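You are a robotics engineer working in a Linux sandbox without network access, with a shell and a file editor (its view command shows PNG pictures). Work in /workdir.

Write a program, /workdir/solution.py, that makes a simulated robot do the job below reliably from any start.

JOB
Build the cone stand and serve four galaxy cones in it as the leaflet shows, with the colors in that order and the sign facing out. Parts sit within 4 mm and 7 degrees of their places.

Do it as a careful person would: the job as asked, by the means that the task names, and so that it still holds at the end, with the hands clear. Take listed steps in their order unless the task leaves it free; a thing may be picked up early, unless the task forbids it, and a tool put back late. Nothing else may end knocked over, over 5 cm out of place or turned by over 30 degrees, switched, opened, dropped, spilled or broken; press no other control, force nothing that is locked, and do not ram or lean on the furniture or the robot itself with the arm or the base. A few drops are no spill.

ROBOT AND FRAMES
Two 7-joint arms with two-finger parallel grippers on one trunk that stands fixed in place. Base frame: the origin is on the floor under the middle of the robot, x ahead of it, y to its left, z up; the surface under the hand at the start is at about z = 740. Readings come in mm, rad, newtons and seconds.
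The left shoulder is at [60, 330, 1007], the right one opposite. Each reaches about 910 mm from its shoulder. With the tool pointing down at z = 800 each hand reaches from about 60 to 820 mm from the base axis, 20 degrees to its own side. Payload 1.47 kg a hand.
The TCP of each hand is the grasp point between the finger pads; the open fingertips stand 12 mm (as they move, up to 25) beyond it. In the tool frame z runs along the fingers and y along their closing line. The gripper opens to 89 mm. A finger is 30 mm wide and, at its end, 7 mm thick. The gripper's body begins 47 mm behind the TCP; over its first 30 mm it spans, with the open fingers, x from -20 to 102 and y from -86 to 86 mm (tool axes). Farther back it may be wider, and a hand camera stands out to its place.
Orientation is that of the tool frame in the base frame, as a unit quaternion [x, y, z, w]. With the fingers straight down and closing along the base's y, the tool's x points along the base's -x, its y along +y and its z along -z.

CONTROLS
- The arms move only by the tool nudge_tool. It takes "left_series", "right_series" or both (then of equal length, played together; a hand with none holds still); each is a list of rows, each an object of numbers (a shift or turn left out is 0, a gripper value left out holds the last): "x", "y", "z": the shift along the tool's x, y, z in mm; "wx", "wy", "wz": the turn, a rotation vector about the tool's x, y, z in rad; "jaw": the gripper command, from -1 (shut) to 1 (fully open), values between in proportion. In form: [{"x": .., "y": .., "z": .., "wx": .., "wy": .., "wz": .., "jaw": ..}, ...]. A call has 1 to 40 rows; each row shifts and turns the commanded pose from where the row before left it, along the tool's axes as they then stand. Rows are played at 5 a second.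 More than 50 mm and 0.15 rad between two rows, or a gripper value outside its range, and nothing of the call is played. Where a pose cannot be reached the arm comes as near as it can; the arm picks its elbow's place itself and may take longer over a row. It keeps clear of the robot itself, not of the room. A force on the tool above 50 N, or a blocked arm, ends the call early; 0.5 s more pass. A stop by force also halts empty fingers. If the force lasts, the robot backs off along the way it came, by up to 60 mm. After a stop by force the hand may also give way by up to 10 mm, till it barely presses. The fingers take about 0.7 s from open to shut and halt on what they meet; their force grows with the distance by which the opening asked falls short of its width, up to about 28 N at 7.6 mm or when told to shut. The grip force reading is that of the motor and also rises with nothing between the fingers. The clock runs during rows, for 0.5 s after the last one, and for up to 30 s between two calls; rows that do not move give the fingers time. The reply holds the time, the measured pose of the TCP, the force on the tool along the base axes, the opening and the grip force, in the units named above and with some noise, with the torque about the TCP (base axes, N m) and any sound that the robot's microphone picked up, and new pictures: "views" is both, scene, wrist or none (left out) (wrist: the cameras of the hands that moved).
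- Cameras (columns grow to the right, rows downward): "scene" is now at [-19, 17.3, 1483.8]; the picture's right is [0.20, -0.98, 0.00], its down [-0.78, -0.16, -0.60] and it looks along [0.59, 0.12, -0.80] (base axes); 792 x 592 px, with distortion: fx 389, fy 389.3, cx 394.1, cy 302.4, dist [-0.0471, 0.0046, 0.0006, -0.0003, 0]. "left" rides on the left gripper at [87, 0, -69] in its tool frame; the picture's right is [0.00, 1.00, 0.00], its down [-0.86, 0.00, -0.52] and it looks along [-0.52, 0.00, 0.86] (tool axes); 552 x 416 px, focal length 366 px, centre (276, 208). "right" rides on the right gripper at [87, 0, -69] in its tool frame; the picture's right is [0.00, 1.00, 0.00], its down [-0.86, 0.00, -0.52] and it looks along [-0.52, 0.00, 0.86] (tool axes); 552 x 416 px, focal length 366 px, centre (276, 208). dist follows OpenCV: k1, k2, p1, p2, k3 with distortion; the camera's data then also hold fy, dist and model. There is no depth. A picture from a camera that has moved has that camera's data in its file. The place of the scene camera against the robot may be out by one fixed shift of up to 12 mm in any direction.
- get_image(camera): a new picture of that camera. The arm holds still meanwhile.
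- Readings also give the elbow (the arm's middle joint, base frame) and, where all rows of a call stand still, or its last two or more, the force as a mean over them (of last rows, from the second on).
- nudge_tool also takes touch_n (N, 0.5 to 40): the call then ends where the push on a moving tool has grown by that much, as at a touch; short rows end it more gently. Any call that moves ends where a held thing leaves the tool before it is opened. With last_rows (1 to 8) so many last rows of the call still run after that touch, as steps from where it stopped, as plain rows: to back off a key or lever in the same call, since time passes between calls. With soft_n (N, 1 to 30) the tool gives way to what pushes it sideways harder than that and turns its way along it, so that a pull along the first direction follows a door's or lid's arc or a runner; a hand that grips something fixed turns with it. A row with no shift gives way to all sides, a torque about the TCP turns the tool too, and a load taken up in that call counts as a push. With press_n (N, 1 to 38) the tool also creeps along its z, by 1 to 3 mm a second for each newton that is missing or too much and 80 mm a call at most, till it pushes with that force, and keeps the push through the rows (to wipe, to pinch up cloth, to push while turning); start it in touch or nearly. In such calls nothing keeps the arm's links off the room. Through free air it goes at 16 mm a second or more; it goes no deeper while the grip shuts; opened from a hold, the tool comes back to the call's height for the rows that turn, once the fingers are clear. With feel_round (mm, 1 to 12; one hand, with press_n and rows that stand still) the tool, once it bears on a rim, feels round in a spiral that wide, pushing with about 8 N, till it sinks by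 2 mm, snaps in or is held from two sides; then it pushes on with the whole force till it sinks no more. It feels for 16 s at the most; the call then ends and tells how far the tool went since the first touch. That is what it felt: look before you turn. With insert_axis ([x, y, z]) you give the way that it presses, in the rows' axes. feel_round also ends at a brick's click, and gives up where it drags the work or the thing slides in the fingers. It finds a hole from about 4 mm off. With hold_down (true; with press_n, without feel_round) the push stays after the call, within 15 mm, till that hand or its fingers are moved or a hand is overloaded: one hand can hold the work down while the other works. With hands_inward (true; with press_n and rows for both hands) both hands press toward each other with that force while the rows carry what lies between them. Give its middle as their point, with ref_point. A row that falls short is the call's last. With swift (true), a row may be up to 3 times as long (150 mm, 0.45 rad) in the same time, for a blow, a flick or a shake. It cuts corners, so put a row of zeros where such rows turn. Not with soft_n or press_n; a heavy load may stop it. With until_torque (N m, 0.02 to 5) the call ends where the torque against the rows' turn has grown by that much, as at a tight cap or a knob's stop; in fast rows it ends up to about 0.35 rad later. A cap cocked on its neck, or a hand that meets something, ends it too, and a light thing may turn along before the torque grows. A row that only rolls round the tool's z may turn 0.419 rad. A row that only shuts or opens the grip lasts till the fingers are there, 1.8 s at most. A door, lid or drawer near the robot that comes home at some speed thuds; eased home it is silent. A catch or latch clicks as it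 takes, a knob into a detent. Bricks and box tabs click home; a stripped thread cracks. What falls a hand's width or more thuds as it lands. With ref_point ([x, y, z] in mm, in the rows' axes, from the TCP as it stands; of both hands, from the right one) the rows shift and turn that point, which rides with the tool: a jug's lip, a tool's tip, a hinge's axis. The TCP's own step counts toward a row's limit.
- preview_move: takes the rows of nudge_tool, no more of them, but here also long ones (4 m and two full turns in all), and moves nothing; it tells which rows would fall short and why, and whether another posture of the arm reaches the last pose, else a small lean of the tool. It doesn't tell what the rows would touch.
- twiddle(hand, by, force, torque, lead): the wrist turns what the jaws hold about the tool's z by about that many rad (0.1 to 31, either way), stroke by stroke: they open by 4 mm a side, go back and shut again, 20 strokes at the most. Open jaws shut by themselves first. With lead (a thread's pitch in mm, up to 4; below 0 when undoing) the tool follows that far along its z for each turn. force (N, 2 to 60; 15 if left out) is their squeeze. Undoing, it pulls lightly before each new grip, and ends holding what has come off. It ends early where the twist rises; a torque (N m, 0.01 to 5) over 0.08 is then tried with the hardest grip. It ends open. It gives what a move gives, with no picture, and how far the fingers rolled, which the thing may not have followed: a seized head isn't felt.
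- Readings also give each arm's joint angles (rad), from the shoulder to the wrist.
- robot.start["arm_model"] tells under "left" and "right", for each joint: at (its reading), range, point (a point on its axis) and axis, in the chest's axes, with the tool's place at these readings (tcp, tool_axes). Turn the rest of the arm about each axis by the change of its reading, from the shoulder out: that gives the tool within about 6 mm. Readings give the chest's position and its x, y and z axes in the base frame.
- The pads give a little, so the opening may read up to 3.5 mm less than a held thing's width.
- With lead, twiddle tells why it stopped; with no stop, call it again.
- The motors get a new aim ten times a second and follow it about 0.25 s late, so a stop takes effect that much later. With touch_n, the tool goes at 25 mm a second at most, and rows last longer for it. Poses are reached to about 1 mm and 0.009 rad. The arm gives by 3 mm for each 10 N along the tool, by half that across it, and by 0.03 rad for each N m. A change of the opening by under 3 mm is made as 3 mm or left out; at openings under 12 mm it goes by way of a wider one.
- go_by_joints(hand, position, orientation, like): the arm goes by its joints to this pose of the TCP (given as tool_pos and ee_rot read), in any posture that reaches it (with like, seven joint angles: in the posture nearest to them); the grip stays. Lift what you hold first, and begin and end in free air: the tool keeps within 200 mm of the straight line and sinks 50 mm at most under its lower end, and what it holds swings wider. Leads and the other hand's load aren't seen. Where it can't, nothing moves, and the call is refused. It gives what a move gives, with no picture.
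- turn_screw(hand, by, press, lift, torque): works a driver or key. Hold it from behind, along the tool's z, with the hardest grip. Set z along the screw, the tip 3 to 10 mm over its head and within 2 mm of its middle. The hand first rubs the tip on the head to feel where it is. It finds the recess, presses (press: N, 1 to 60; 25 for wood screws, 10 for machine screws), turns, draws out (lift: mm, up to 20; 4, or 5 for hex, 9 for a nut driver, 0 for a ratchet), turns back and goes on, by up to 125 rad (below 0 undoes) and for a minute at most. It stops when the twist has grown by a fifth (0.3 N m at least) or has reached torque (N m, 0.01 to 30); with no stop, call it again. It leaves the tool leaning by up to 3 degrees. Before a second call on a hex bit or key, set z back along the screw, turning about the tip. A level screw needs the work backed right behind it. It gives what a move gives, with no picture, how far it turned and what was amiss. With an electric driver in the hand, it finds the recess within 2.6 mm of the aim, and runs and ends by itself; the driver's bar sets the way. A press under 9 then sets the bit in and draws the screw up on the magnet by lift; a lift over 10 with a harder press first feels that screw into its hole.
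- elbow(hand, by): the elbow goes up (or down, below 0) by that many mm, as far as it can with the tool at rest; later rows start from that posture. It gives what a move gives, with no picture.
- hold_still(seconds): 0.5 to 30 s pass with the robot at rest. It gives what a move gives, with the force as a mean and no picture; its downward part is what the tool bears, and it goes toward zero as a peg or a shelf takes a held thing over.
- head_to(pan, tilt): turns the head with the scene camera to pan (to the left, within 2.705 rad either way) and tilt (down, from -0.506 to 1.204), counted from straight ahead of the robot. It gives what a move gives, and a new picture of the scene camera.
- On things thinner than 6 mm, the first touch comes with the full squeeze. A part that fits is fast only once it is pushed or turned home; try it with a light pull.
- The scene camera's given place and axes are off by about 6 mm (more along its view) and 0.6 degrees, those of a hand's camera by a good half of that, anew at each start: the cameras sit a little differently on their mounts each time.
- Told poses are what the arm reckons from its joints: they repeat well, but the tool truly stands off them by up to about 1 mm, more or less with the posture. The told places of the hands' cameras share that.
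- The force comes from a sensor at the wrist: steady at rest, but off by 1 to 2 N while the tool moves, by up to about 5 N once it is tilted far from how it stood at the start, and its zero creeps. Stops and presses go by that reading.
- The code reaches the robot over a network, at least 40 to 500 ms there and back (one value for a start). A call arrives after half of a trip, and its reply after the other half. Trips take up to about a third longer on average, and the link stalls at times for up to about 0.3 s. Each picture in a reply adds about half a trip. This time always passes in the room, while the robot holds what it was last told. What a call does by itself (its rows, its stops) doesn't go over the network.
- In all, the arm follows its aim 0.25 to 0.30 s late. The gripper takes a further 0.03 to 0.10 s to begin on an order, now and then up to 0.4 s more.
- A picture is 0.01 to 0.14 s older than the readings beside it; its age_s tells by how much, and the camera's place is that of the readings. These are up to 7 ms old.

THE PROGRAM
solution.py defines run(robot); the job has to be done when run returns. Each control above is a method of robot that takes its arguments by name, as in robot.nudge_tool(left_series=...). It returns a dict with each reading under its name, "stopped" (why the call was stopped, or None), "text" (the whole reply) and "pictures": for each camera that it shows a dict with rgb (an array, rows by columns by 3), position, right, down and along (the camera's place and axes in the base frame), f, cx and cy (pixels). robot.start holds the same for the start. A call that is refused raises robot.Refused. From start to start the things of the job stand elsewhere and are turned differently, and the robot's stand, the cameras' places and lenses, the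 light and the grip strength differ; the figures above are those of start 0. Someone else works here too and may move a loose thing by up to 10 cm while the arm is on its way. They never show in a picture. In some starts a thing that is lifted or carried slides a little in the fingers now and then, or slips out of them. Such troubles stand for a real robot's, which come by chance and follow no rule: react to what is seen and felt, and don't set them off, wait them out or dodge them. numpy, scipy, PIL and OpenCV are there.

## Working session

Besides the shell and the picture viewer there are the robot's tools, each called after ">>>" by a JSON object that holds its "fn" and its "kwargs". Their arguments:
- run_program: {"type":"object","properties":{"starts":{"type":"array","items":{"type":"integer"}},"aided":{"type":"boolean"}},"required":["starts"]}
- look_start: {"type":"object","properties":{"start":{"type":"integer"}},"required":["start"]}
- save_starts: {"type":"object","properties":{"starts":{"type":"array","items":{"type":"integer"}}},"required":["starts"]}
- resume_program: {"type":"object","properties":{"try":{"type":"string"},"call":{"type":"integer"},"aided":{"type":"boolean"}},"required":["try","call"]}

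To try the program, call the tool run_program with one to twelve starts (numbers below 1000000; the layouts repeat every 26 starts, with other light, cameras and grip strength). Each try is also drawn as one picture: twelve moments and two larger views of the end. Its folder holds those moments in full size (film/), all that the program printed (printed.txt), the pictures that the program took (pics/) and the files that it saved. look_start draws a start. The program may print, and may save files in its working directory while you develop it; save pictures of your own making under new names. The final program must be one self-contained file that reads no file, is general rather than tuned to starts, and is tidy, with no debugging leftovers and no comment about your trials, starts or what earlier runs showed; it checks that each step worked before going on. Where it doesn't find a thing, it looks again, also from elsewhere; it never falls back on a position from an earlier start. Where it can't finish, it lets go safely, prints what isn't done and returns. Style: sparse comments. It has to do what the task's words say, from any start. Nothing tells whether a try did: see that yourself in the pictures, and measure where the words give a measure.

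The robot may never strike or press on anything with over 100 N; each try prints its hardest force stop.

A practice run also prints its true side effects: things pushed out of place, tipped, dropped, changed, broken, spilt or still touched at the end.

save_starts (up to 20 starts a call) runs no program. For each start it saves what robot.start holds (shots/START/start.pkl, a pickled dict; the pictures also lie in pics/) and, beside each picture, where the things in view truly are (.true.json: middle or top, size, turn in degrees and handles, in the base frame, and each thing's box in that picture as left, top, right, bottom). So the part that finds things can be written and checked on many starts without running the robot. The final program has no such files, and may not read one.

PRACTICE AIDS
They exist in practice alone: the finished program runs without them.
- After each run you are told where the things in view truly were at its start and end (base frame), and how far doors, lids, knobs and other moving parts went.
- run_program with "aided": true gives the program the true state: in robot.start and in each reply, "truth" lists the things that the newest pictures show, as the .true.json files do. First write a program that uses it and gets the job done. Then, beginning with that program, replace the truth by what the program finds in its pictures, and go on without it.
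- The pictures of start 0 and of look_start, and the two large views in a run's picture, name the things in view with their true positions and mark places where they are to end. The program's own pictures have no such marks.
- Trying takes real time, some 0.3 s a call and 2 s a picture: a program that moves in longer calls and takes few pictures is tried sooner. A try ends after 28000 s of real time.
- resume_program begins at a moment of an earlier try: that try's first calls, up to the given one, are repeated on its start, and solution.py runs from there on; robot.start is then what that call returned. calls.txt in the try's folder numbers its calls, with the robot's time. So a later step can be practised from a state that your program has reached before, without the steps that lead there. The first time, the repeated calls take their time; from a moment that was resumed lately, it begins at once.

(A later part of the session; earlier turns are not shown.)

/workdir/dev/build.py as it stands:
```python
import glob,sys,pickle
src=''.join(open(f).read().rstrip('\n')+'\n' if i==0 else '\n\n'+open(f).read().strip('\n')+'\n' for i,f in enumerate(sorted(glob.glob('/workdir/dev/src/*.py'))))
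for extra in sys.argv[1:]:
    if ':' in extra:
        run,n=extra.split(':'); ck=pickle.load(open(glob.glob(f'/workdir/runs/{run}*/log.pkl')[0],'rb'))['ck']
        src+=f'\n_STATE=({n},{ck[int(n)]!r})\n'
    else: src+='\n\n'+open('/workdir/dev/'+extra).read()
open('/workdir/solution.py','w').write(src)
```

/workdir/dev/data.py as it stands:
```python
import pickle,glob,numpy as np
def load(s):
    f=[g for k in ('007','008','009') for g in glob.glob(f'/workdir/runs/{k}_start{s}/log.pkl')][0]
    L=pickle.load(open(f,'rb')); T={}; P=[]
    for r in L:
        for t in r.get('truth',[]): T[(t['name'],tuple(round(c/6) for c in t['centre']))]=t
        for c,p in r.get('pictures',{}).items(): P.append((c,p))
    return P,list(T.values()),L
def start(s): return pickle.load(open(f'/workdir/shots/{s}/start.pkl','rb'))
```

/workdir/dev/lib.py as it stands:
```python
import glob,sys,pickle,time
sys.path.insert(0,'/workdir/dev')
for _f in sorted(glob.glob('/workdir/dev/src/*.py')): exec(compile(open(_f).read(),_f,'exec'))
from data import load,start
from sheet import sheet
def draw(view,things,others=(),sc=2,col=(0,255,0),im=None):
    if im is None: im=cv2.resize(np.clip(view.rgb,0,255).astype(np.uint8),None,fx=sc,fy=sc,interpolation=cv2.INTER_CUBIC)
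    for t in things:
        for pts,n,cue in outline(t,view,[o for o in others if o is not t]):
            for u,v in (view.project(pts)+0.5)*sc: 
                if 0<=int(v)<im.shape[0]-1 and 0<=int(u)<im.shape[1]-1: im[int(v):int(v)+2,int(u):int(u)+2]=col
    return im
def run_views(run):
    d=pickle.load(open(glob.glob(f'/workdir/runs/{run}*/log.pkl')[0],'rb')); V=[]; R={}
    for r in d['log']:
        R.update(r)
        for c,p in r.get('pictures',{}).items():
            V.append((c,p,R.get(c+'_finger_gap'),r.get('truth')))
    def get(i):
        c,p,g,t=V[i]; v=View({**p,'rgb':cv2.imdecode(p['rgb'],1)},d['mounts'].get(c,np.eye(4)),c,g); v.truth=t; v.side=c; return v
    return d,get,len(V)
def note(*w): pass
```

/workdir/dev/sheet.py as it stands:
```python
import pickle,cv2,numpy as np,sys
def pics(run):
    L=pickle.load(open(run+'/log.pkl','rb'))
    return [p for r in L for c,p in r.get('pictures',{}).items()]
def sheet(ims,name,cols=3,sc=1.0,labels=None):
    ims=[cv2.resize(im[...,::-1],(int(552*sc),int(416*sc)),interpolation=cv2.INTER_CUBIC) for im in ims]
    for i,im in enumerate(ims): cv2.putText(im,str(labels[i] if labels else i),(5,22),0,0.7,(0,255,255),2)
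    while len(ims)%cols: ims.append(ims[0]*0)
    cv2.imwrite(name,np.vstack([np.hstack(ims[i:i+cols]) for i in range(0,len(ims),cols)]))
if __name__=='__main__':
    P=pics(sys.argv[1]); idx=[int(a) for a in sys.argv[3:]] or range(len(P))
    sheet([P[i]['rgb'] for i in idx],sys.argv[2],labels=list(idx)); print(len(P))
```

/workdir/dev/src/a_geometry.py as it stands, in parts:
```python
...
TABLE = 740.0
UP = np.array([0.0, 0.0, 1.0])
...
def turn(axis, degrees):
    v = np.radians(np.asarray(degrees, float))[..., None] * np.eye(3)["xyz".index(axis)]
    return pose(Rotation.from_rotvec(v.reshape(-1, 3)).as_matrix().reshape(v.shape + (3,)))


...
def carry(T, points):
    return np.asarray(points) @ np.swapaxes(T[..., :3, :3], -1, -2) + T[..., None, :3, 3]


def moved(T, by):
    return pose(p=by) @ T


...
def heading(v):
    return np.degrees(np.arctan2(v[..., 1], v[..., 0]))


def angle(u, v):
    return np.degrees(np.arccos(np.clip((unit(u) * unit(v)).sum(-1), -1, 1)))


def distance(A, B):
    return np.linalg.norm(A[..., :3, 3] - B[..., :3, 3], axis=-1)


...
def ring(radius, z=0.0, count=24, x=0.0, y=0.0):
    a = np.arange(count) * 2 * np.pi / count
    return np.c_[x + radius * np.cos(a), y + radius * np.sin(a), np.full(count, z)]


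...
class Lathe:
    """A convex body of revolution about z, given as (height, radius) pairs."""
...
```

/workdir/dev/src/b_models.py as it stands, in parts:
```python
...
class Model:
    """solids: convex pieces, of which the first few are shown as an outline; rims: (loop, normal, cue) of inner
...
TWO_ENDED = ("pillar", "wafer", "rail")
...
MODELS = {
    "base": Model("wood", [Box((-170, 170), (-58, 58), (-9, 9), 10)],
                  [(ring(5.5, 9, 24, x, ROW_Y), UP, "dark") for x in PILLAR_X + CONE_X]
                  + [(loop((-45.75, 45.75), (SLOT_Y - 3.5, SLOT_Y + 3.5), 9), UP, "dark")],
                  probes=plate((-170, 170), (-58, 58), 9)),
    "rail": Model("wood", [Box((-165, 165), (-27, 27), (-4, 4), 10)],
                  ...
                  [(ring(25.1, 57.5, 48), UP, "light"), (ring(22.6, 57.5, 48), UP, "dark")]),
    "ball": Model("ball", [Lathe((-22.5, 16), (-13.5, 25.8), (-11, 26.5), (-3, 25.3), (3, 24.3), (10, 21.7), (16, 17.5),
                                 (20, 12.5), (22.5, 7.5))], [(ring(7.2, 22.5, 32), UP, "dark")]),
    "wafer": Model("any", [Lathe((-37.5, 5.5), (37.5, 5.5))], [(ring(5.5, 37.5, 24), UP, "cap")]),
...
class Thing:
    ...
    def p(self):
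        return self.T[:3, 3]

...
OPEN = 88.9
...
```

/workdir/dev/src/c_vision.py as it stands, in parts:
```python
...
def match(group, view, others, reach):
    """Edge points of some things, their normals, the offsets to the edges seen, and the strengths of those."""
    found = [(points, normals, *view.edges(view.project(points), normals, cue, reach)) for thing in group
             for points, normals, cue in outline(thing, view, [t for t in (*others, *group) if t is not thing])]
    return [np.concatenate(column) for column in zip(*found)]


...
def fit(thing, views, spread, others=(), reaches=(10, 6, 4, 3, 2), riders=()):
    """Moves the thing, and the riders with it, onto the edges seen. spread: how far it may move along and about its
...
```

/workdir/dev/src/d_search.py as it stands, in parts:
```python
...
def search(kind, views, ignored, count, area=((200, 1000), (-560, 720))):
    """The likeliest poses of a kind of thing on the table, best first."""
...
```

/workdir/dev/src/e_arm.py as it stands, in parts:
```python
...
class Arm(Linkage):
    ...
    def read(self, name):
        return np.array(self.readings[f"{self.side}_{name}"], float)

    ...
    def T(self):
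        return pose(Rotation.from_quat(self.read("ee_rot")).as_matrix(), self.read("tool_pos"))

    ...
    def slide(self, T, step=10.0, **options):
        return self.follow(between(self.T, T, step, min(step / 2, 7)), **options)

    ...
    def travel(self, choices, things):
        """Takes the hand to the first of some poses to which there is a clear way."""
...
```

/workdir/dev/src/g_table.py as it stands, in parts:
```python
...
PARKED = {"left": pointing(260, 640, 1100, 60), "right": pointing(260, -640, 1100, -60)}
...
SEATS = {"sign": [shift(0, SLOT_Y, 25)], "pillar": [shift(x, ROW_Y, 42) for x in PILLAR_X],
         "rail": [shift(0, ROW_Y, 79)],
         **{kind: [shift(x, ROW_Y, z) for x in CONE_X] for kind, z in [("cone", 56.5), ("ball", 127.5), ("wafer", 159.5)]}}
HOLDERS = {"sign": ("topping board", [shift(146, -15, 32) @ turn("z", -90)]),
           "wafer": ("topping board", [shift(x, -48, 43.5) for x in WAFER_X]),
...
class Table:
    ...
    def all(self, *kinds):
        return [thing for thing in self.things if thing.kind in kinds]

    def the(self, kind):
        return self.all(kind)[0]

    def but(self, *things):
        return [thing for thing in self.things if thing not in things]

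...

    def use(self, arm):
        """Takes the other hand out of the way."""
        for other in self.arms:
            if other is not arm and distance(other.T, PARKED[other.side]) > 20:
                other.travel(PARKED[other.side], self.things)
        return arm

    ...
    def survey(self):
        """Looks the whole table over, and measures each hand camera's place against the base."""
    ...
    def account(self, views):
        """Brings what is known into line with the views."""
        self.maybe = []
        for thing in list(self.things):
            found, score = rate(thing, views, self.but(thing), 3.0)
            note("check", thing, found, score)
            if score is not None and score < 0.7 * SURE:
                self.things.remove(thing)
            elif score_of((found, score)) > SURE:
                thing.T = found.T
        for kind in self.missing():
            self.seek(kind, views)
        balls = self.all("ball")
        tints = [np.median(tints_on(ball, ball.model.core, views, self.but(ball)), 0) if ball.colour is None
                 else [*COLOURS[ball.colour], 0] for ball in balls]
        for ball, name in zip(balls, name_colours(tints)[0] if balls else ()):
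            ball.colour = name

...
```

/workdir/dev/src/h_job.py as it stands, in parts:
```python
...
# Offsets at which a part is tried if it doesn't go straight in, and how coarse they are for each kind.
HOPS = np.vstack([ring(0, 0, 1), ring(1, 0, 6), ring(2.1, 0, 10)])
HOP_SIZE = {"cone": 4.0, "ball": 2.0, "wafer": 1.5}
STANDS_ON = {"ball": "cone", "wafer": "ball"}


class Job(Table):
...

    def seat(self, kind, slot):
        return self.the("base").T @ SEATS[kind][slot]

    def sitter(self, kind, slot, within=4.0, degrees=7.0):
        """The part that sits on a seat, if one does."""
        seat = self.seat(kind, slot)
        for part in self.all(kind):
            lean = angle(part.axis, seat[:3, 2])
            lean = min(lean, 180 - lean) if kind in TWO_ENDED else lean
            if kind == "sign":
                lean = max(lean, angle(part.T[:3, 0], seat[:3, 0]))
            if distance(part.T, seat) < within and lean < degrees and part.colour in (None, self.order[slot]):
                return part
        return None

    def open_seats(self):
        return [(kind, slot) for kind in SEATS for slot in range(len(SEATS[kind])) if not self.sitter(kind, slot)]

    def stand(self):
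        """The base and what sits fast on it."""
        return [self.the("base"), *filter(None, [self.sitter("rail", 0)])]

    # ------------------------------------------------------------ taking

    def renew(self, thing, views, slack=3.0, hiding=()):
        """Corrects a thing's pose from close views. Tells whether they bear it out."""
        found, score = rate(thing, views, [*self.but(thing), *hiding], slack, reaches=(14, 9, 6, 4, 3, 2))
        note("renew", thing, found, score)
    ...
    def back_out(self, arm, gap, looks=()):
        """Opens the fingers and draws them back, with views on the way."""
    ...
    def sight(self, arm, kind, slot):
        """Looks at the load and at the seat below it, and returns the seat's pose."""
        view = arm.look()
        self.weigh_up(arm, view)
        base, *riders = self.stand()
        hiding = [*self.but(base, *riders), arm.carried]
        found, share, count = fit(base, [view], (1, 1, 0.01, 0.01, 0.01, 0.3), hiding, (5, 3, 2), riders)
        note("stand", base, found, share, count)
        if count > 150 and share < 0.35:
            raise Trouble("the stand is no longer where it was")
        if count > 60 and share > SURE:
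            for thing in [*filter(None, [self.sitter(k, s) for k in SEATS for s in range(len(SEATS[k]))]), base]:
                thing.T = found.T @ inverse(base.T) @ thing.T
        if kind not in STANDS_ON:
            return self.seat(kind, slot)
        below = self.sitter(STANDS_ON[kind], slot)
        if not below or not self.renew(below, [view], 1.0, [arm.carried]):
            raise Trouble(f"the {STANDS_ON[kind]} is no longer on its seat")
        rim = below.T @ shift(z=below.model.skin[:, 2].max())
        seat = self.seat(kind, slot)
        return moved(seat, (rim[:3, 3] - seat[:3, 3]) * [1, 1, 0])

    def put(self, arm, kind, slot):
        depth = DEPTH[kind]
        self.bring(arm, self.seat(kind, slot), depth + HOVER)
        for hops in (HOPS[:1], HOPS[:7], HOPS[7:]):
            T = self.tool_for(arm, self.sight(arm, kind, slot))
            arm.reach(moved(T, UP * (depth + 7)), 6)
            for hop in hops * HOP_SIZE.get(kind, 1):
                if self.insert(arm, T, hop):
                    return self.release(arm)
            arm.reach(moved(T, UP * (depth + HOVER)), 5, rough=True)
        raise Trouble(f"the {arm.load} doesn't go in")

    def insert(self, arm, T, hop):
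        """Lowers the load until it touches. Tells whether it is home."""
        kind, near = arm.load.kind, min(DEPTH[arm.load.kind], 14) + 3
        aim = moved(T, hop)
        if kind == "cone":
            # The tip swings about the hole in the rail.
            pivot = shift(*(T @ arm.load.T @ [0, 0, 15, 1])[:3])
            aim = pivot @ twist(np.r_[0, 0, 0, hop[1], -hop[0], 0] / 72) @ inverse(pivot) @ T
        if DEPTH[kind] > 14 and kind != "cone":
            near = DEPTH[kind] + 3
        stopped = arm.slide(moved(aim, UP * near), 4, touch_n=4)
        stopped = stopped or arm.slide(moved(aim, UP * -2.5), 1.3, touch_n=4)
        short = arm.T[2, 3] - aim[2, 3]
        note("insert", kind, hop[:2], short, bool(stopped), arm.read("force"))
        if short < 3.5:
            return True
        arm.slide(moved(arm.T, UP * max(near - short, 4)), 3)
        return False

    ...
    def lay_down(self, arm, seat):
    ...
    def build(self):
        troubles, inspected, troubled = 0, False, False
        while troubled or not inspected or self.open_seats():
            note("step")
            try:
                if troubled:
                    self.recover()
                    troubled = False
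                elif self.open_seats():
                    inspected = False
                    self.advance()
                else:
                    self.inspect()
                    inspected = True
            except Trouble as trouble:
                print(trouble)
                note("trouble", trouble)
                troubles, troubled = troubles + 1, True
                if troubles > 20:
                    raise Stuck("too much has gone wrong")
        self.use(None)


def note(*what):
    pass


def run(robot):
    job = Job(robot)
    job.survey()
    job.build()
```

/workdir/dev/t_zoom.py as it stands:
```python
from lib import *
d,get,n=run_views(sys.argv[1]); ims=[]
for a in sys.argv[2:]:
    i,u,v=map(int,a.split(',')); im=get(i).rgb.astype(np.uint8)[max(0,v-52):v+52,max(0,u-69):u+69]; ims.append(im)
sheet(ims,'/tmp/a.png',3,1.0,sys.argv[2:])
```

View /tmp/a.png

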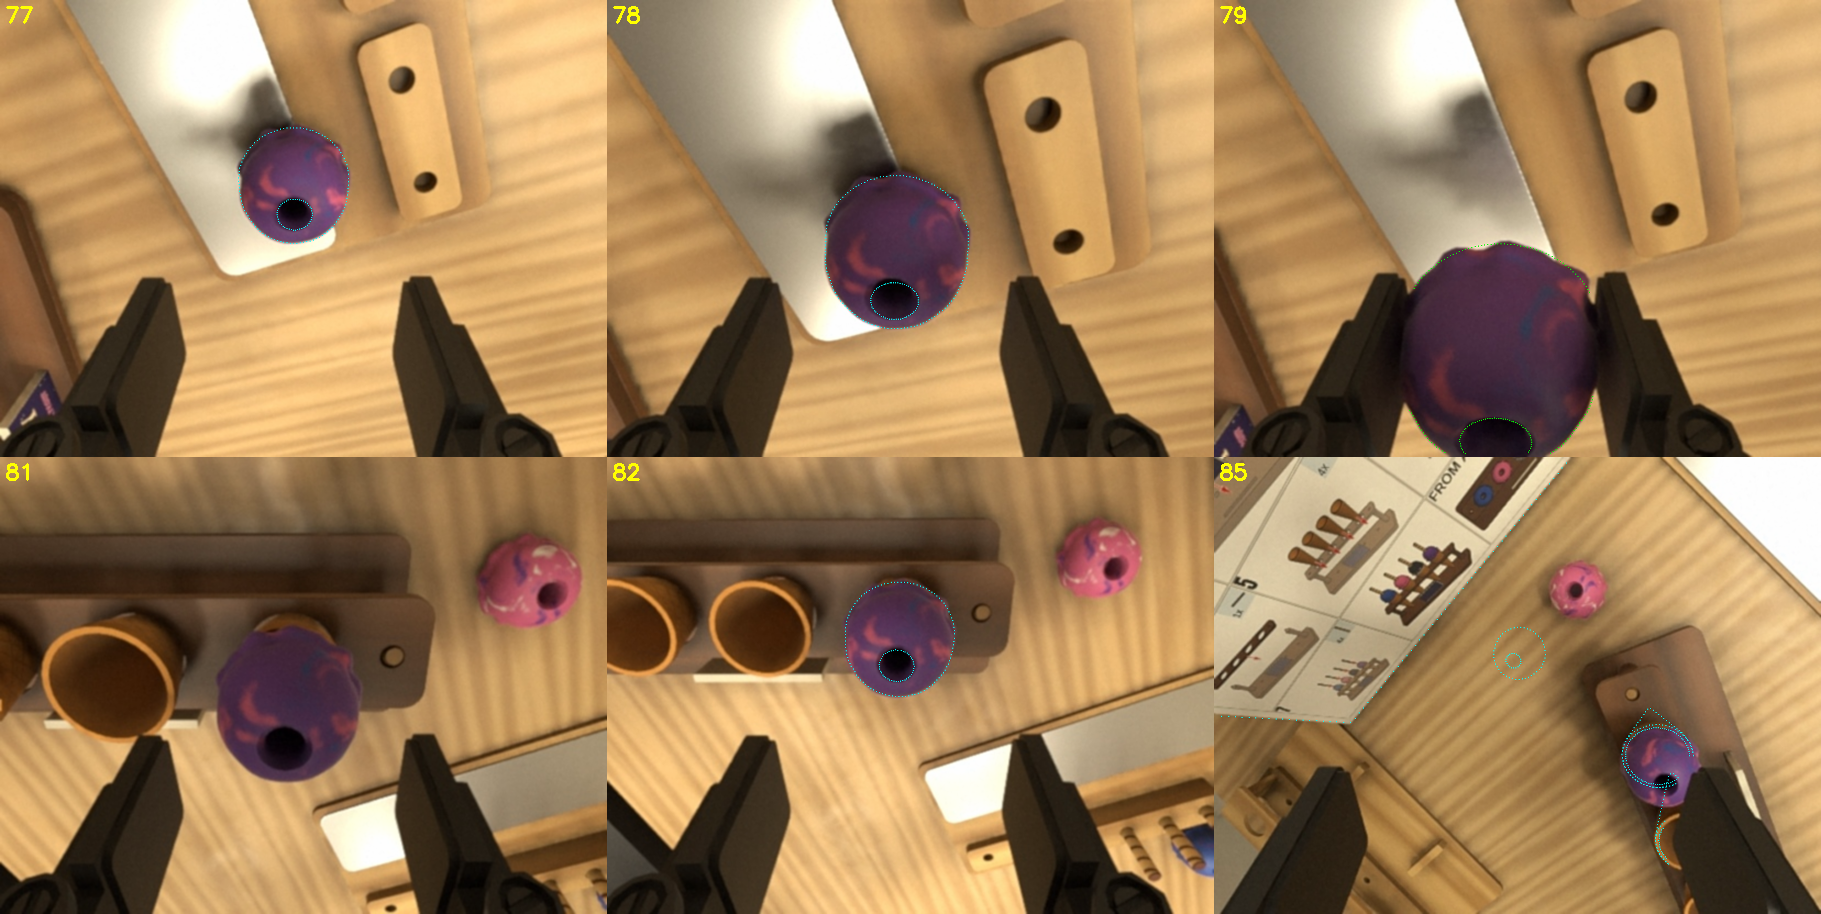

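```bash
cd /workdir/runs/022_start7; ls; du -sh .; df -h /workdir | tail -1; du -sh /workdir/runs; cd /workdir/dev; export OMP_NUM_THREADS=1 OPENBLAS_NUM_THREADS=1; cat > t_shape2.py <<'EOF'
from lib import *
d,get,n=run_views('022')
ev={(pi,w):(T1,oth) for w,pi,kind,T0,T1,oth in d['ev'] if kind=='ball'}
V={i:get(i) for i in (77,78,79,80,81,82)}
print([x for x in V[77].truth if 'purple' in x['name']])
def test():
    out=''
    for g in ([77,78],[81,82]):
        t,s,c=fit(Thing('ball',ev[g[1],'renew'][0]),[V[i] for i in g],(3,3,3,14,14,1e-3),(),(6,4,3,2,2))
        out+=f' {angle(t.axis,UP):.1f} {t.p.round(1)} {s:.2f}'
    out+=' |'
    for i in (79,80):
        t,s,c=fit(Thing('ball',ev[i,'weigh'][0]),[V[i]],(2,1,2,4,4,1e-3),(),(6,4,3,2,2,2))
        out+=f' {angle(t.axis,UP):.1f} {t.p.round(1)}({s:.2f})'
    return out
print('true 0 541,-187,771  1 544,46,877 | 1 541,-188,837  5 545,48,909')
P=np.array([(-22.5, 16), (-13.5, 25.8), (-11, 26.5), (-3, 25.3), (3, 24.3), (10, 21.7), (16, 17.5),(20, 12.5), (22.5, 7.5)])
for dr,dz,hr,hz in [(0,0,7.2,22.5),(0.3,0,7.2,22.5),(0.3,0,7.2,23.5),(0,1,7.2,23.5),(0.3,1,7.4,23.5),(0.3,1.5,7.4,24),(0.3,1.5,7.4,23)]:
    Q=P+[0,dr]; Q[3:,0]+=dz
    MODELS['ball']=Model('ball',[Lathe(*map(tuple,Q))],[(ring(hr,hz,32),UP,'dark')])
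    print(dr,dz,hr,hz,test())
EOF
python3 t_shape2.py
```

```text
calls.txt
film
film.png
log.pkl
notes.txt
pics
printed.txt
solution.py
51M	.
/dev/vda        252G  2.3G   79G   3% /
763M	/workdir/runs
[{'name': 'purple ice cream ball', 'centre': [541.0, -187.0, 771.0], 'size': [54.0, 54.0, 45.0], 'yaw': 170.0, 'tilt': 0, 'foot_top_z': [749.0, 794.0]}]
true 0 541,-187,771  1 544,46,877 | 1 541,-188,837  5 545,48,909
0 0 7.2 22.5  1.9 [ 541.5 -187.1  773.2] 0.78 2.7 [544.1  47.3 879.6] 0.79 | 4.8 [ 541.9 -188.2  838.6](0.73) 0.5 [545.1  49.  910.7](0.72)
0.3 0 7.2 22.5  2.3 [ 541.3 -187.1  772.8] 0.77 3.0 [543.9  47.1 878.9] 0.73 | 4.6 [ 541.2 -187.9  838. ](0.72) 0.6 [544.8  48.3 910. ](0.73)
0.3 0 7.2 23.5  2.5 [ 541.4 -187.1  772.8] 0.80 2.2 [543.9  47.1 878.9] 0.78 | 6.6 [ 541.2 -187.9  838. ](0.72) 1.3 [544.9  48.6 910.1](0.71)
0 1 7.2 23.5  2.0 [ 541.4 -187.1  772.2] 0.79 2.5 [544.   47.1 878.4] 0.78 | 5.2 [ 541.4 -188.   837.5](0.73) 0.1 [544.9  48.7 909.5](0.75)
0.3 1 7.4 23.5  1.9 [ 541.2 -187.   771.7] 0.78 2.5 [543.9  46.9 877.8] 0.78 | 4.6 [ 540.6 -187.6  836.8](0.73) 0.7 [544.6  48.  908.8](0.72)
0.3 1.5 7.4 24  1.9 [ 541.1 -186.9  771.2] 0.77 2.5 [543.8  46.8 877.3] 0.78 | 4.7 [ 540.4 -187.5  836.2](0.74) 0.5 [544.4  47.7 908.2](0.75)
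0.3 1.5 7.4 23  2.4 [ 541.1 -186.9  771.1] 0.73 4.0 [543.9  46.9 877.4] 0.75 | 2.6 [ 540.3 -187.5  836.2](0.73) 2.7 [544.4  47.7 908.2](0.73)
```

```bash
cd /workdir/dev; export OMP_NUM_THREADS=1 OPENBLAS_NUM_THREADS=1; sed -i '/^for dr,dz/,$d' t_shape2.py; cat >> t_shape2.py <<'EOF'
for R,sk,hr,hz in [(25,26.5,7.3,22.5),(25.5,26.5,7.3,22.5),(25.5,26,7.3,22.5),(25.5,26,7.3,21.5),(25.5,26,7.3,20.5),(26,26,7.3,22.5),(25.5,27,7.3,22.5)]:
    z0=22.5-np.sqrt(R*R-7.3**2)
    Q=[(-22.5,16),(-13.5,sk-.7),(-11,sk)]+[(z,np.sqrt(R*R-(z-z0)**2)) for z in (0,4,8,12,16,20,22.5)]
    MODELS['ball']=Model('ball',[Lathe(*Q)],[(ring(hr,hz,32),UP,'dark')])
    print(R,sk,hr,hz,test())
EOF
python3 t_shape2.py;  python3 t_zoom.py 022 78,260,190 78,260,260 81,260,230 81,490,115 79,270,260 79,260,370
```

```text
[{'name': 'purple ice cream ball', 'centre': [541.0, -187.0, 771.0], 'size': [54.0, 54.0, 45.0], 'yaw': 170.0, 'tilt': 0, 'foot_top_z': [749.0, 794.0]}]
true 0 541,-187,771  1 544,46,877 | 1 541,-188,837  5 545,48,909
25 26.5 7.3 22.5  2.3 [ 541.5 -187.1  772.8] 0.78 3.5 [544.   47.2 878.8] 0.77 | 3.7 [ 541.4 -187.9  837.8](0.71) 1.4 [544.9  48.6 910. ](0.65)
25.5 26.5 7.3 22.5  2.3 [ 541.6 -187.3  772.6] 0.70 4.1 [544.   47.  878.3] 0.71 | 3.3 [ 541.3 -187.8  837.5](0.65) 1.7 [545.1  48.8 910.1](0.65)
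25.5 26 7.3 22.5  2.7 [ 542.2 -187.4  773.3] 0.71 4.7 [544.3  47.4 878.7] 0.69 | 2.9 [ 542.  -188.1  837.9](0.63) 2.5 [545.2  49.4 910.2](0.62)
25.5 26 7.3 21.5  3.5 [ 542.1 -187.5  773.2] 0.68 6.8 [544.3  47.6 879.4] 0.69 | 0.9 [ 542.  -188.1  837.9](0.63) 4.5 [545.4  49.3 910.5](0.62)
25.5 26 7.3 20.5  4.3 [ 542.  -187.4  773.1] 0.69 4.6 [544.2  47.4 878.6] 0.67 | 2.3 [ 541.8 -188.   838. ](0.59) 7.0 [544.9  48.7 909.9](0.64)
26 26 7.3 22.5  3.0 [ 542.4 -187.4  773.4] 0.63 4.9 [544.1  47.6 878.8] 0.65 | 2.7 [ 541.9 -188.   837.7](0.59) 2.7 [545.3  49.3 910.1](0.62)
25.5 27 7.3 22.5  2.1 [ 541.2 -187.2  772.3] 0.74 3.9 [543.9  46.8 878.1] 0.69 | 3.9 [ 540.6 -187.6  837.3](0.71) 1.4 [544.8  48.1 909.6](0.69)
```

View /tmp/a.png

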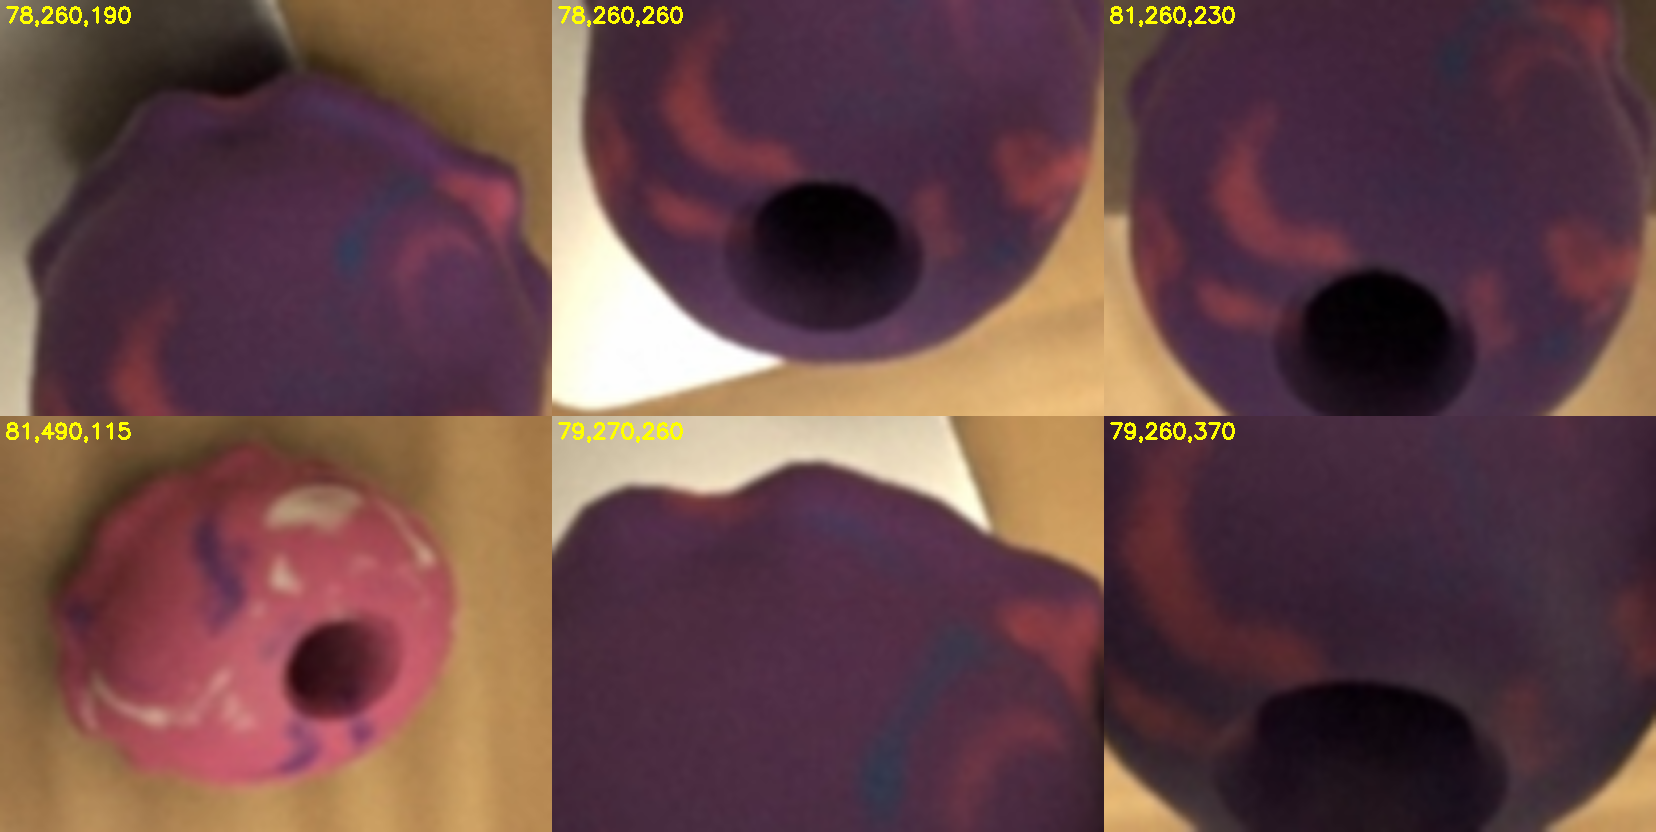

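```bash
cd /workdir/dev; python3 - <<'EOF'
import re
def sub(f,a,b):
    s=open(f).read(); assert s.count(a)==1,(f,a,s.count(a)); open(f,'w').write(s.replace(a,b))
sub('src/b_models.py','''[Lathe((-22.5, 16), (-13.5, 25.8), (-11, 26.5), (-3, 25.3), (3, 24.3), (10, 21.7), (16, 17.5),
                                 (20, 12.5), (22.5, 7.5))], [(ring(7.2, 22.5, 32), UP, "dark")]),''','''[Lathe((-22.5, 16), (-13.5, 26), (-11, 26.7), (-2, 25.5), (4, 24.5), (11, 21.9), (17, 17.7),
                                 (21, 12.7), (23.3, 7.7))], [(ring(7.4, 23.3, 32), UP, "dark")]),''')
sub('src/h_job.py','''    def seat(self, kind, slot):
        return self.the("base").T @ SEATS[kind][slot]

    def sitter(self, kind, slot, within=4.0, degrees=7.0):
        """The part that sits on a seat, if one does."""
        seat = self.seat(kind, slot)
        for part in self.all(kind):
            lean = angle(part.axis, seat[:3, 2])
            lean = min(lean, 180 - lean) if kind in TWO_ENDED else lean
            if kind == "sign":
                lean = max(lean, angle(part.T[:3, 0], seat[:3, 0]))
            if distance(part.T, seat) < within and lean < degrees and part.colour in (None, self.order[slot]):
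                return part
        return None

    def open_seats(self):
        return [(kind, slot) for kind in SEATS for slot in range(len(SEATS[kind])) if not self.sitter(kind, slot)]

''','')
sub('src/g_table.py','''    def use(self, arm):''','''    def seat(self, kind, slot):
        return self.the("base").T @ SEATS[kind][slot]

    def sitter(self, kind, slot, within=5.5, degrees=None):
        """The part that sits on a seat, if one does. One that isn't home stands 9 mm higher, at one end at least."""
        seat = self.seat(kind, slot)
        for part in self.all(kind):
            lean = angle(part.axis, seat[:3, 2])
            lean = min(lean, 180 - lean) if kind in TWO_ENDED else lean
            if kind == "sign":
                lean = max(lean, angle(part.T[:3, 0], seat[:3, 0]))
            if (distance(part.T, seat) < within and lean < (degrees or (1.1 if kind == "rail" else 10))
                    and part.colour in (None, self.order[slot])):
                return part
        return None

    def open_seats(self):
        return [(kind, slot) for kind, slot in PLACES if not self.sitter(kind, slot)]

    def covered(self):
        """The parts that bear another one, which hides them."""
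        if not self.order:
            return []
        return [self.sitter(STANDS_ON[kind], slot) for kind, slot in PLACES + [("rail", 1)]
                if kind in ("rail", "ball") and self.sitter(kind, slot % len(SEATS[kind]))]

    def use(self, arm):''')
sub('src/g_table.py','''HOLDERS = {''','''PLACES = [(kind, slot) for kind in SEATS for slot in range(len(SEATS[kind]))]
STANDS_ON = {"rail": "pillar", "ball": "cone", "wafer": "ball"}
HOLDERS = {''')
sub('src/g_table.py','for thing in list(self.things):\n            found, score','for thing in self.but(*self.covered()):\n            found, score')
sub('src/h_job.py','STANDS_ON = {"ball": "cone", "wafer": "ball"}\n','')
sub('src/h_job.py','if kind not in STANDS_ON:','if kind not in ("ball", "wafer"):')
sub('src/h_job.py','[self.sitter(k, s) for k in SEATS for s in range(len(SEATS[k]))]','[self.sitter(*place) for place in PLACES]')
sub('src/h_job.py','''HOPS = np.vstack([ring(0, 0, 1), ring(1, 0, 6), ring(2.1, 0, 10)])''','''HOPS = np.array([(x, y, 0) for x, y in [(0, 0), (1, 0), (-1, 0), (2, 0), (-2, 0), (0.5, 0.9), (-0.5, -0.9), (-0.5, 0.9),
                                        (0.5, -0.9), (1.5, 0.9), (-1.5, -0.9), (-1.5, 0.9), (1.5, -0.9), (0, 1.8),
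                                        (0, -1.8), (3, 0), (-3, 0)]])''')
sub('src/h_job.py','''        for hops in (HOPS[:1], HOPS[:7], HOPS[7:]):''','''        for hops in (HOPS[:3], HOPS[:9], HOPS[9:]):''')
sub('src/h_job.py','''            for hop in hops * HOP_SIZE.get(kind, 1):''','''            for hop in carry(turn("z", heading(T[:3, 1]) + 90), hops * HOP_SIZE.get(kind, 1)):''')
sub('src/h_job.py','if short < 3.5:','if short < (5 if kind in HOP_SIZE else 3.5):')
sub('src/h_job.py','''        self.use(None)


def note''','''        self.use(None)

    def give_up(self, reason):
        """Puts down what is held, takes the hands away and tells what is left to do."""
        print(f"The job is not finished: {reason}.")
        for arm in self.arms:
            with contextlib.suppress(Trouble, Stuck):
                if arm.load:
                    self.lay_down(arm, None)
            with contextlib.suppress(Trouble):
                if arm.load:
                    arm.slide(moved(arm.T, UP * (TABLE - arm.T[2, 3])), 4, touch_n=4)
                    self.back_out(arm, OPEN)
                arm.travel(PARKED[arm.side], self.things)
        left = self.open_seats() if self.order and self.all("base") else PLACES
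        print("Not in place:", ", ".join(f"{kind} {slot + 1}" for kind, slot in left) or "nothing that was seen")


def note''')
sub('src/h_job.py','''    job.survey()
    job.build()''','''    try:
        job.survey()
        job.build()
    except (Stuck, Trouble) as reason:
        job.give_up(reason)
    else:
        print("The stand is built and the four cones are served.")''')
EOF
cat > t_sum.py <<'EOF'
"""terse digest of runs: t_sum.py RUNPREFIX [v]"""
import glob,sys,re
for f in sorted(glob.glob(f'/workdir/runs/{sys.argv[1]}*/notes.txt')):
    print('==',f.split('/')[-2]); cur=''; L=open(f).read().splitlines()
    for l in L:
        m=re.match(r'\[(\d+) p(-?\d+) (\d+)s\] (\w+) ?(.*)',l)
        if not m: cur+='\n'+l[:150]; continue
        n,p,t,w,r=m.groups()
        if w=='step': print(cur) if cur else 0; cur=f'{n}:'
        elif w=='plan':
            x=re.match(r'(.*?)@\[(\d+), (-?\d+).*? (\d) (True|False) ([\d.]+) (\w+)',r); cur+=f' {x[1]}({x[2]},{x[3]})>{x[4] if x[5]=="True" else "relay"} {x[7][0].upper()}{float(x[6]):.0f}'
        elif w in('renew','weigh','check','stand'):
            x=re.match(r'(.*?) \[.*?\] d\[(.*?)\] ([\d.]+)deg (\S+)( \d+)?(?: err\[(.*?)\] tilt([\d.]+)/(\d+))?',r)
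            d=sum(float(a)**2 for a in x[2].split(','))**.5; e=sum(float(a)**2 for a in x[6].split(','))**.5 if x[6] else 0
            te=abs(min(float(x[7]),180-float(x[7]))-min(int(x[8]),180-int(x[8]))) if x[6] else 0
            low=x[4]!='None' and float(x[4])<(0.55 if w!='stand' or int(x[5])>100 else -1)
            if d>3 or float(x[3])>5 or low or e>2.5 or te>3.5 or (x[4]=='None' and w=='renew'): cur+=f' [p{p} {w} {x[1]} d{d:.1f}/{x[3]}° s{x[4]}'+(f' e{e:.1f}/{te:.0f}°' if x[6] else '')+']'
        elif w=='insert': cur+=' i'+re.search(r'\] (-?[\d.]+)',r)[1][:-1]
        elif w=='gripped': x=r.split(); cur+=f' g{float(x[-2])-float(x[-1]):.1f}'
        elif w=='seek':
            s=float(r.split()[-1])
            if (cur and cur[0].isdigit() and s>0.25) or 0.25<s<0.62: cur+=f' [p{p} seek {r.split("^")[0]} {s if "^" in r else ""}]'
        elif w=='leaflet': cur+=' '+''.join(a[:2] for a in re.findall(r"'(\w+)'",r))
        else: cur+=f' [p{p} {w} {r[:110]}]'
    print(cur, t+'s')
EOF
python3 t_sum.py 022 | head -20; python3 build.py h.py
```

```text
== 022_start7
 [p21 check leaflet d8.3/0.0° s0.76] blpiblpu
74: sign(798,-214)>0 R4 g-0.1 i-0.3
109: pillar(628,-178)>0 R0 g0.1 i1.4
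144: pillar(741,-155)>1 R1 g0.1 i5.4 i-1.6
188: rail(651,372)>0 L2 g0.0 [p44 stand base d0.4/0.0° s0.29 e0.8/0°] i0.0
224: cone(453,464)>0 L3 [p47 renew cone d3.9/3.8° s0.99 e1.0/2°] g-2.9 [p50 weigh cone d0.1/0.1° s1.00 e2.0/5°] i9.9 [p51 weigh cone d0.3/0.3° s1.00 e1.7/5°] i9.7 i9.6 i9.2 i9.2 i9.3 i9.3 i9.2 [p52 weigh cone d1.7/1.6° s1.00 e1.8/4°] i9.1 i8.6 i8.3 i8.1 i8.3 i8.4 i8.5 i-1.0
316: cone(488,271)>1 L4 g-3.5 [p57 weigh cone d1.3/2.5° s0.97 e1.7/6°] [p58 weigh cone d0.1/0.1° s0.99 e1.3/4°] i9.5 [p59 weigh cone d0.1/0.1° s0.99 e1.5/4°] i9.4 i9.4 i9.4 i9.2 i8.9 i8.9 i9.0 [p60 weigh cone d1.1/0.9° s1.00 e0.6/4°] i9.5 i-0.1
389: cone(528,525)>2 L4 g-3.5 [p65 weigh cone d1.6/1.8° s1.00 e2.0/6°] [p66 weigh cone d0.3/0.6° s1.00 e2.1/6°] i9.8 [p67 weigh cone d0.6/0.5° s1.00 e1.6/6°] i10.4 i10.2 i9.4 i9.8 i10.1 i9.7 i9.9 [p68 weigh cone d1.4/1.2° s0.99 e1.5/6°] i9.6 i9.3 i9.0 i9.2 i9.1 i9.3 i9.4 i-0.0
481: cone(615,268)>3 L3 g-2.9 [p73 weigh cone d1.1/3.3° s0.93 e1.3/4°] i-0.6
514: purple ball(541,-187)>3 R9 [p77 renew purple ball d1.8/1.8° s0.80 e2.9/2°] g0.4 [p79 weigh purple ball d1.0/4.4° s0.68 e1.8/4°] [p80 weigh purple ball d0.2/0.2° s0.72 e1.9/5°] [p80 renew cone d0.8/0.8° s0.57 e2.7/1°] i2.5 [p82 renew purple ball d0.8/1.9° s0.76 e2.7/1°]
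549: pink ball(678,96)>1 L9 [p83 renew pink ball d0.2/2.4° s0.00] [p83 trouble the pink ball is no longer where it was]
557: [p85 check pink ball d0.5/4.1° s0.00] [p85 check cone d4.4/1.5° s0.25 e5.9/0°] [p85 seek ball@[680, 11, 762] 0.92 ] [p85 seek cone@[636, -242, 756] 0.28] [p113 seek cone@[545, 47, 803] 0.28 ] [p115 seek cone@[544, 48, 806] 0.37 ]
Traceback (most recent call last):
  File "solution.py", line 1627, in run
    try: _run(_R)
         ~~~~^^^^
  File "solution.py", line 1550, in run
    job.build()
    ~~~~~~~~~^^
```

>>> {"fn": "run_program", "kwargs": {"starts": [7,1], "aided": true}}

```text
start 7: the program ran to its end; ended at 1760 s after 962 calls; force stops 0; side effects: none; picture: runs/023_start7/film.png
truly, at the start (base frame, mm): cone stand base middle [445.0, 74.0, 749.0], turned -22.0 degrees; galaxy sign middle [797.0, -215.0, 772.0], turned -90.0 degrees; stand pillar middle [628.0, -178.0, 791.0], turned -155.0 degrees; stand pillar middle [741.0, -155.0, 791.0], turned -152.0 degrees; holed rail middle [651.0, 371.0, 764.0], turned 0.0 degrees; waffle cone middle [529.0, 524.0, 754.0], turned -99.0 degrees; blue ice cream ball middle [725.0, -314.0, 762.0], turned 174.0 degrees; wafer roll middle [616.0, -248.0, 783.0], turned -90.0 degrees; waffle cone middle [488.0, 271.0, 754.0], turned 3.0 degrees; pink ice cream ball middle [678.0, 96.0, 762.0], turned 35.0 degrees; wafer roll middle [652.0, -248.0, 783.0], turned -90.0 degrees; waffle cone middle [615.0, 267.0, 754.0], turned -102.0 degrees; black ice cream ball middle [892.0, -273.0, 762.0], turned 37.0 degrees; wafer roll middle [688.0, -248.0, 783.0], turned -90.0 degrees; waffle cone middle [454.0, 464.0, 762.0], turned -116.0 degrees; purple ice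 cream ball middle [541.0, -187.0, 771.0], turned 170.0 degrees
truly, at the end (base frame, mm): cone stand base middle [445.0, 74.0, 749.0], turned -22.0 degrees; galaxy sign middle [429.0, 35.0, 774.0], turned -22.0 degrees; stand pillar middle [313.0, 144.0, 791.0], turned -107.0 degrees; holed rail middle [450.0, 87.0, 828.0], turned -22.0 degrees; waffle cone middle [482.0, 73.0, 806.0], turned 49.0 degrees; blue ice cream ball middle [354.0, 125.0, 877.0], turned -119.0 degrees; wafer roll middle [354.0, 125.0, 912.0], turned -43.0 degrees; waffle cone middle [419.0, 100.0, 805.0], turned -50.0 degrees; pink ice cream ball middle [417.0, 101.0, 877.0], turned -113.0 degrees; wafer roll middle [417.0, 102.0, 912.0], turned -53.0 degrees; waffle cone middle [545.0, 48.0, 806.0], turned -23.0 degrees; black ice cream ball middle [482.0, 70.0, 877.0], turned 91.0 degrees; wafer roll middle [708.0, 100.0, 745.0], turned -171.0 degrees; waffle cone middle [355.0, 125.0, 805.0], turned -18.0 degrees; purple ice cream ball middle [546.0, 45.0, 877.0], turned -154.0 degrees; wafer roll middle [724.0, -248.0, 783.0], turned -90.0 degrees
the purple ball is no longer where it was
the cone is no longer on its seat
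the cone is no longer on its seat
the cone is no longer on its seat
the black ball has to be taken another way
the wafer didn't stay where it was put
the wafer is no longer where it was
The job is not finished: a wafer could not be found.
Not in place: wafer 3, wafer 4

start 1: the program ran to its end; ended at 1045 s after 541 calls; force stops 0; side effects: none; picture: runs/023_start1/film.png
truly, at the start (base frame, mm): cone stand base middle [545.0, 71.0, 749.0], turned 2.0 degrees; galaxy sign middle [797.0, -115.0, 772.0], turned -90.0 degrees; stand pillar middle [616.0, 189.0, 782.0], turned -87.0 degrees; stand pillar middle [350.0, -128.0, 782.0], turned -39.0 degrees; holed rail middle [623.0, 481.0, 764.0], turned -2.0 degrees; waffle cone middle [580.0, 335.0, 754.0], turned 179.0 degrees; blue ice cream ball middle [711.0, -70.0, 771.0], turned 153.0 degrees; wafer roll middle [616.0, -148.0, 783.0], turned -90.0 degrees; waffle cone middle [682.0, 232.0, 754.0], turned -4.0 degrees; pink ice cream ball middle [542.0, 245.0, 762.0], turned 168.0 degrees; wafer roll middle [652.0, -148.0, 783.0], turned -90.0 degrees; waffle cone middle [718.0, 342.0, 754.0], turned -157.0 degrees; black ice cream ball middle [682.0, -208.0, 762.0], turned -70.0 degrees; wafer roll middle [688.0, -148.0, 783.0], turned -90.0 degrees; waffle cone middle [885.0, 520.0, 754.0], turned 165.0 degrees; purple ice cream ball middle [596.0, -60.0, 771.0], turned 120.0 degrees
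truly, at the end (base frame, mm): cone stand base middle [545.0, 72.0, 749.0], turned 2.0 degrees; galaxy sign middle [547.0, 32.0, 774.0], turned 2.0 degrees; stand pillar middle [693.0, 83.0, 793.0], turned -159.0 degrees; stand pillar middle [398.0, 68.0, 793.0], turned -14.0 degrees; holed rail middle [545.0, 64.0, 829.0], turned 4.0 degrees; waffle cone middle [442.0, 66.0, 803.0], turned 170.0 degrees; blue ice cream ball middle [710.0, -70.0, 771.0], turned 153.0 degrees; wafer roll middle [615.0, -148.0, 783.0], turned -90.0 degrees; waffle cone middle [510.0, 70.0, 803.0], turned -42.0 degrees; pink ice cream ball middle [542.0, 245.0, 762.0], turned 168.0 degrees; wafer roll middle [651.0, -148.0, 783.0], turned -90.0 degrees; waffle cone middle [636.0, -12.0, 758.0], turned -39.0 degrees; black ice cream ball middle [682.0, -208.0, 762.0], turned -70.0 degrees; wafer roll middle [687.0, -148.0, 783.0], turned -90.0 degrees; waffle cone middle [885.0, 520.0, 754.0], turned 165.0 degrees; purple ice cream ball middle [595.0, -60.0, 771.0], turned 120.0 degrees
the sign is no longer in the right hand
the cone didn't stay where it was put
The job is not finished: a rail could not be found.
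Not in place: sign 1, pillar 1, pillar 2, rail 1, cone 1, cone 2, cone 3, cone 4, ball 1, ball 2, ball 3, ball 4, wafer 1, wafer 2, wafer 3, wafer 4
```

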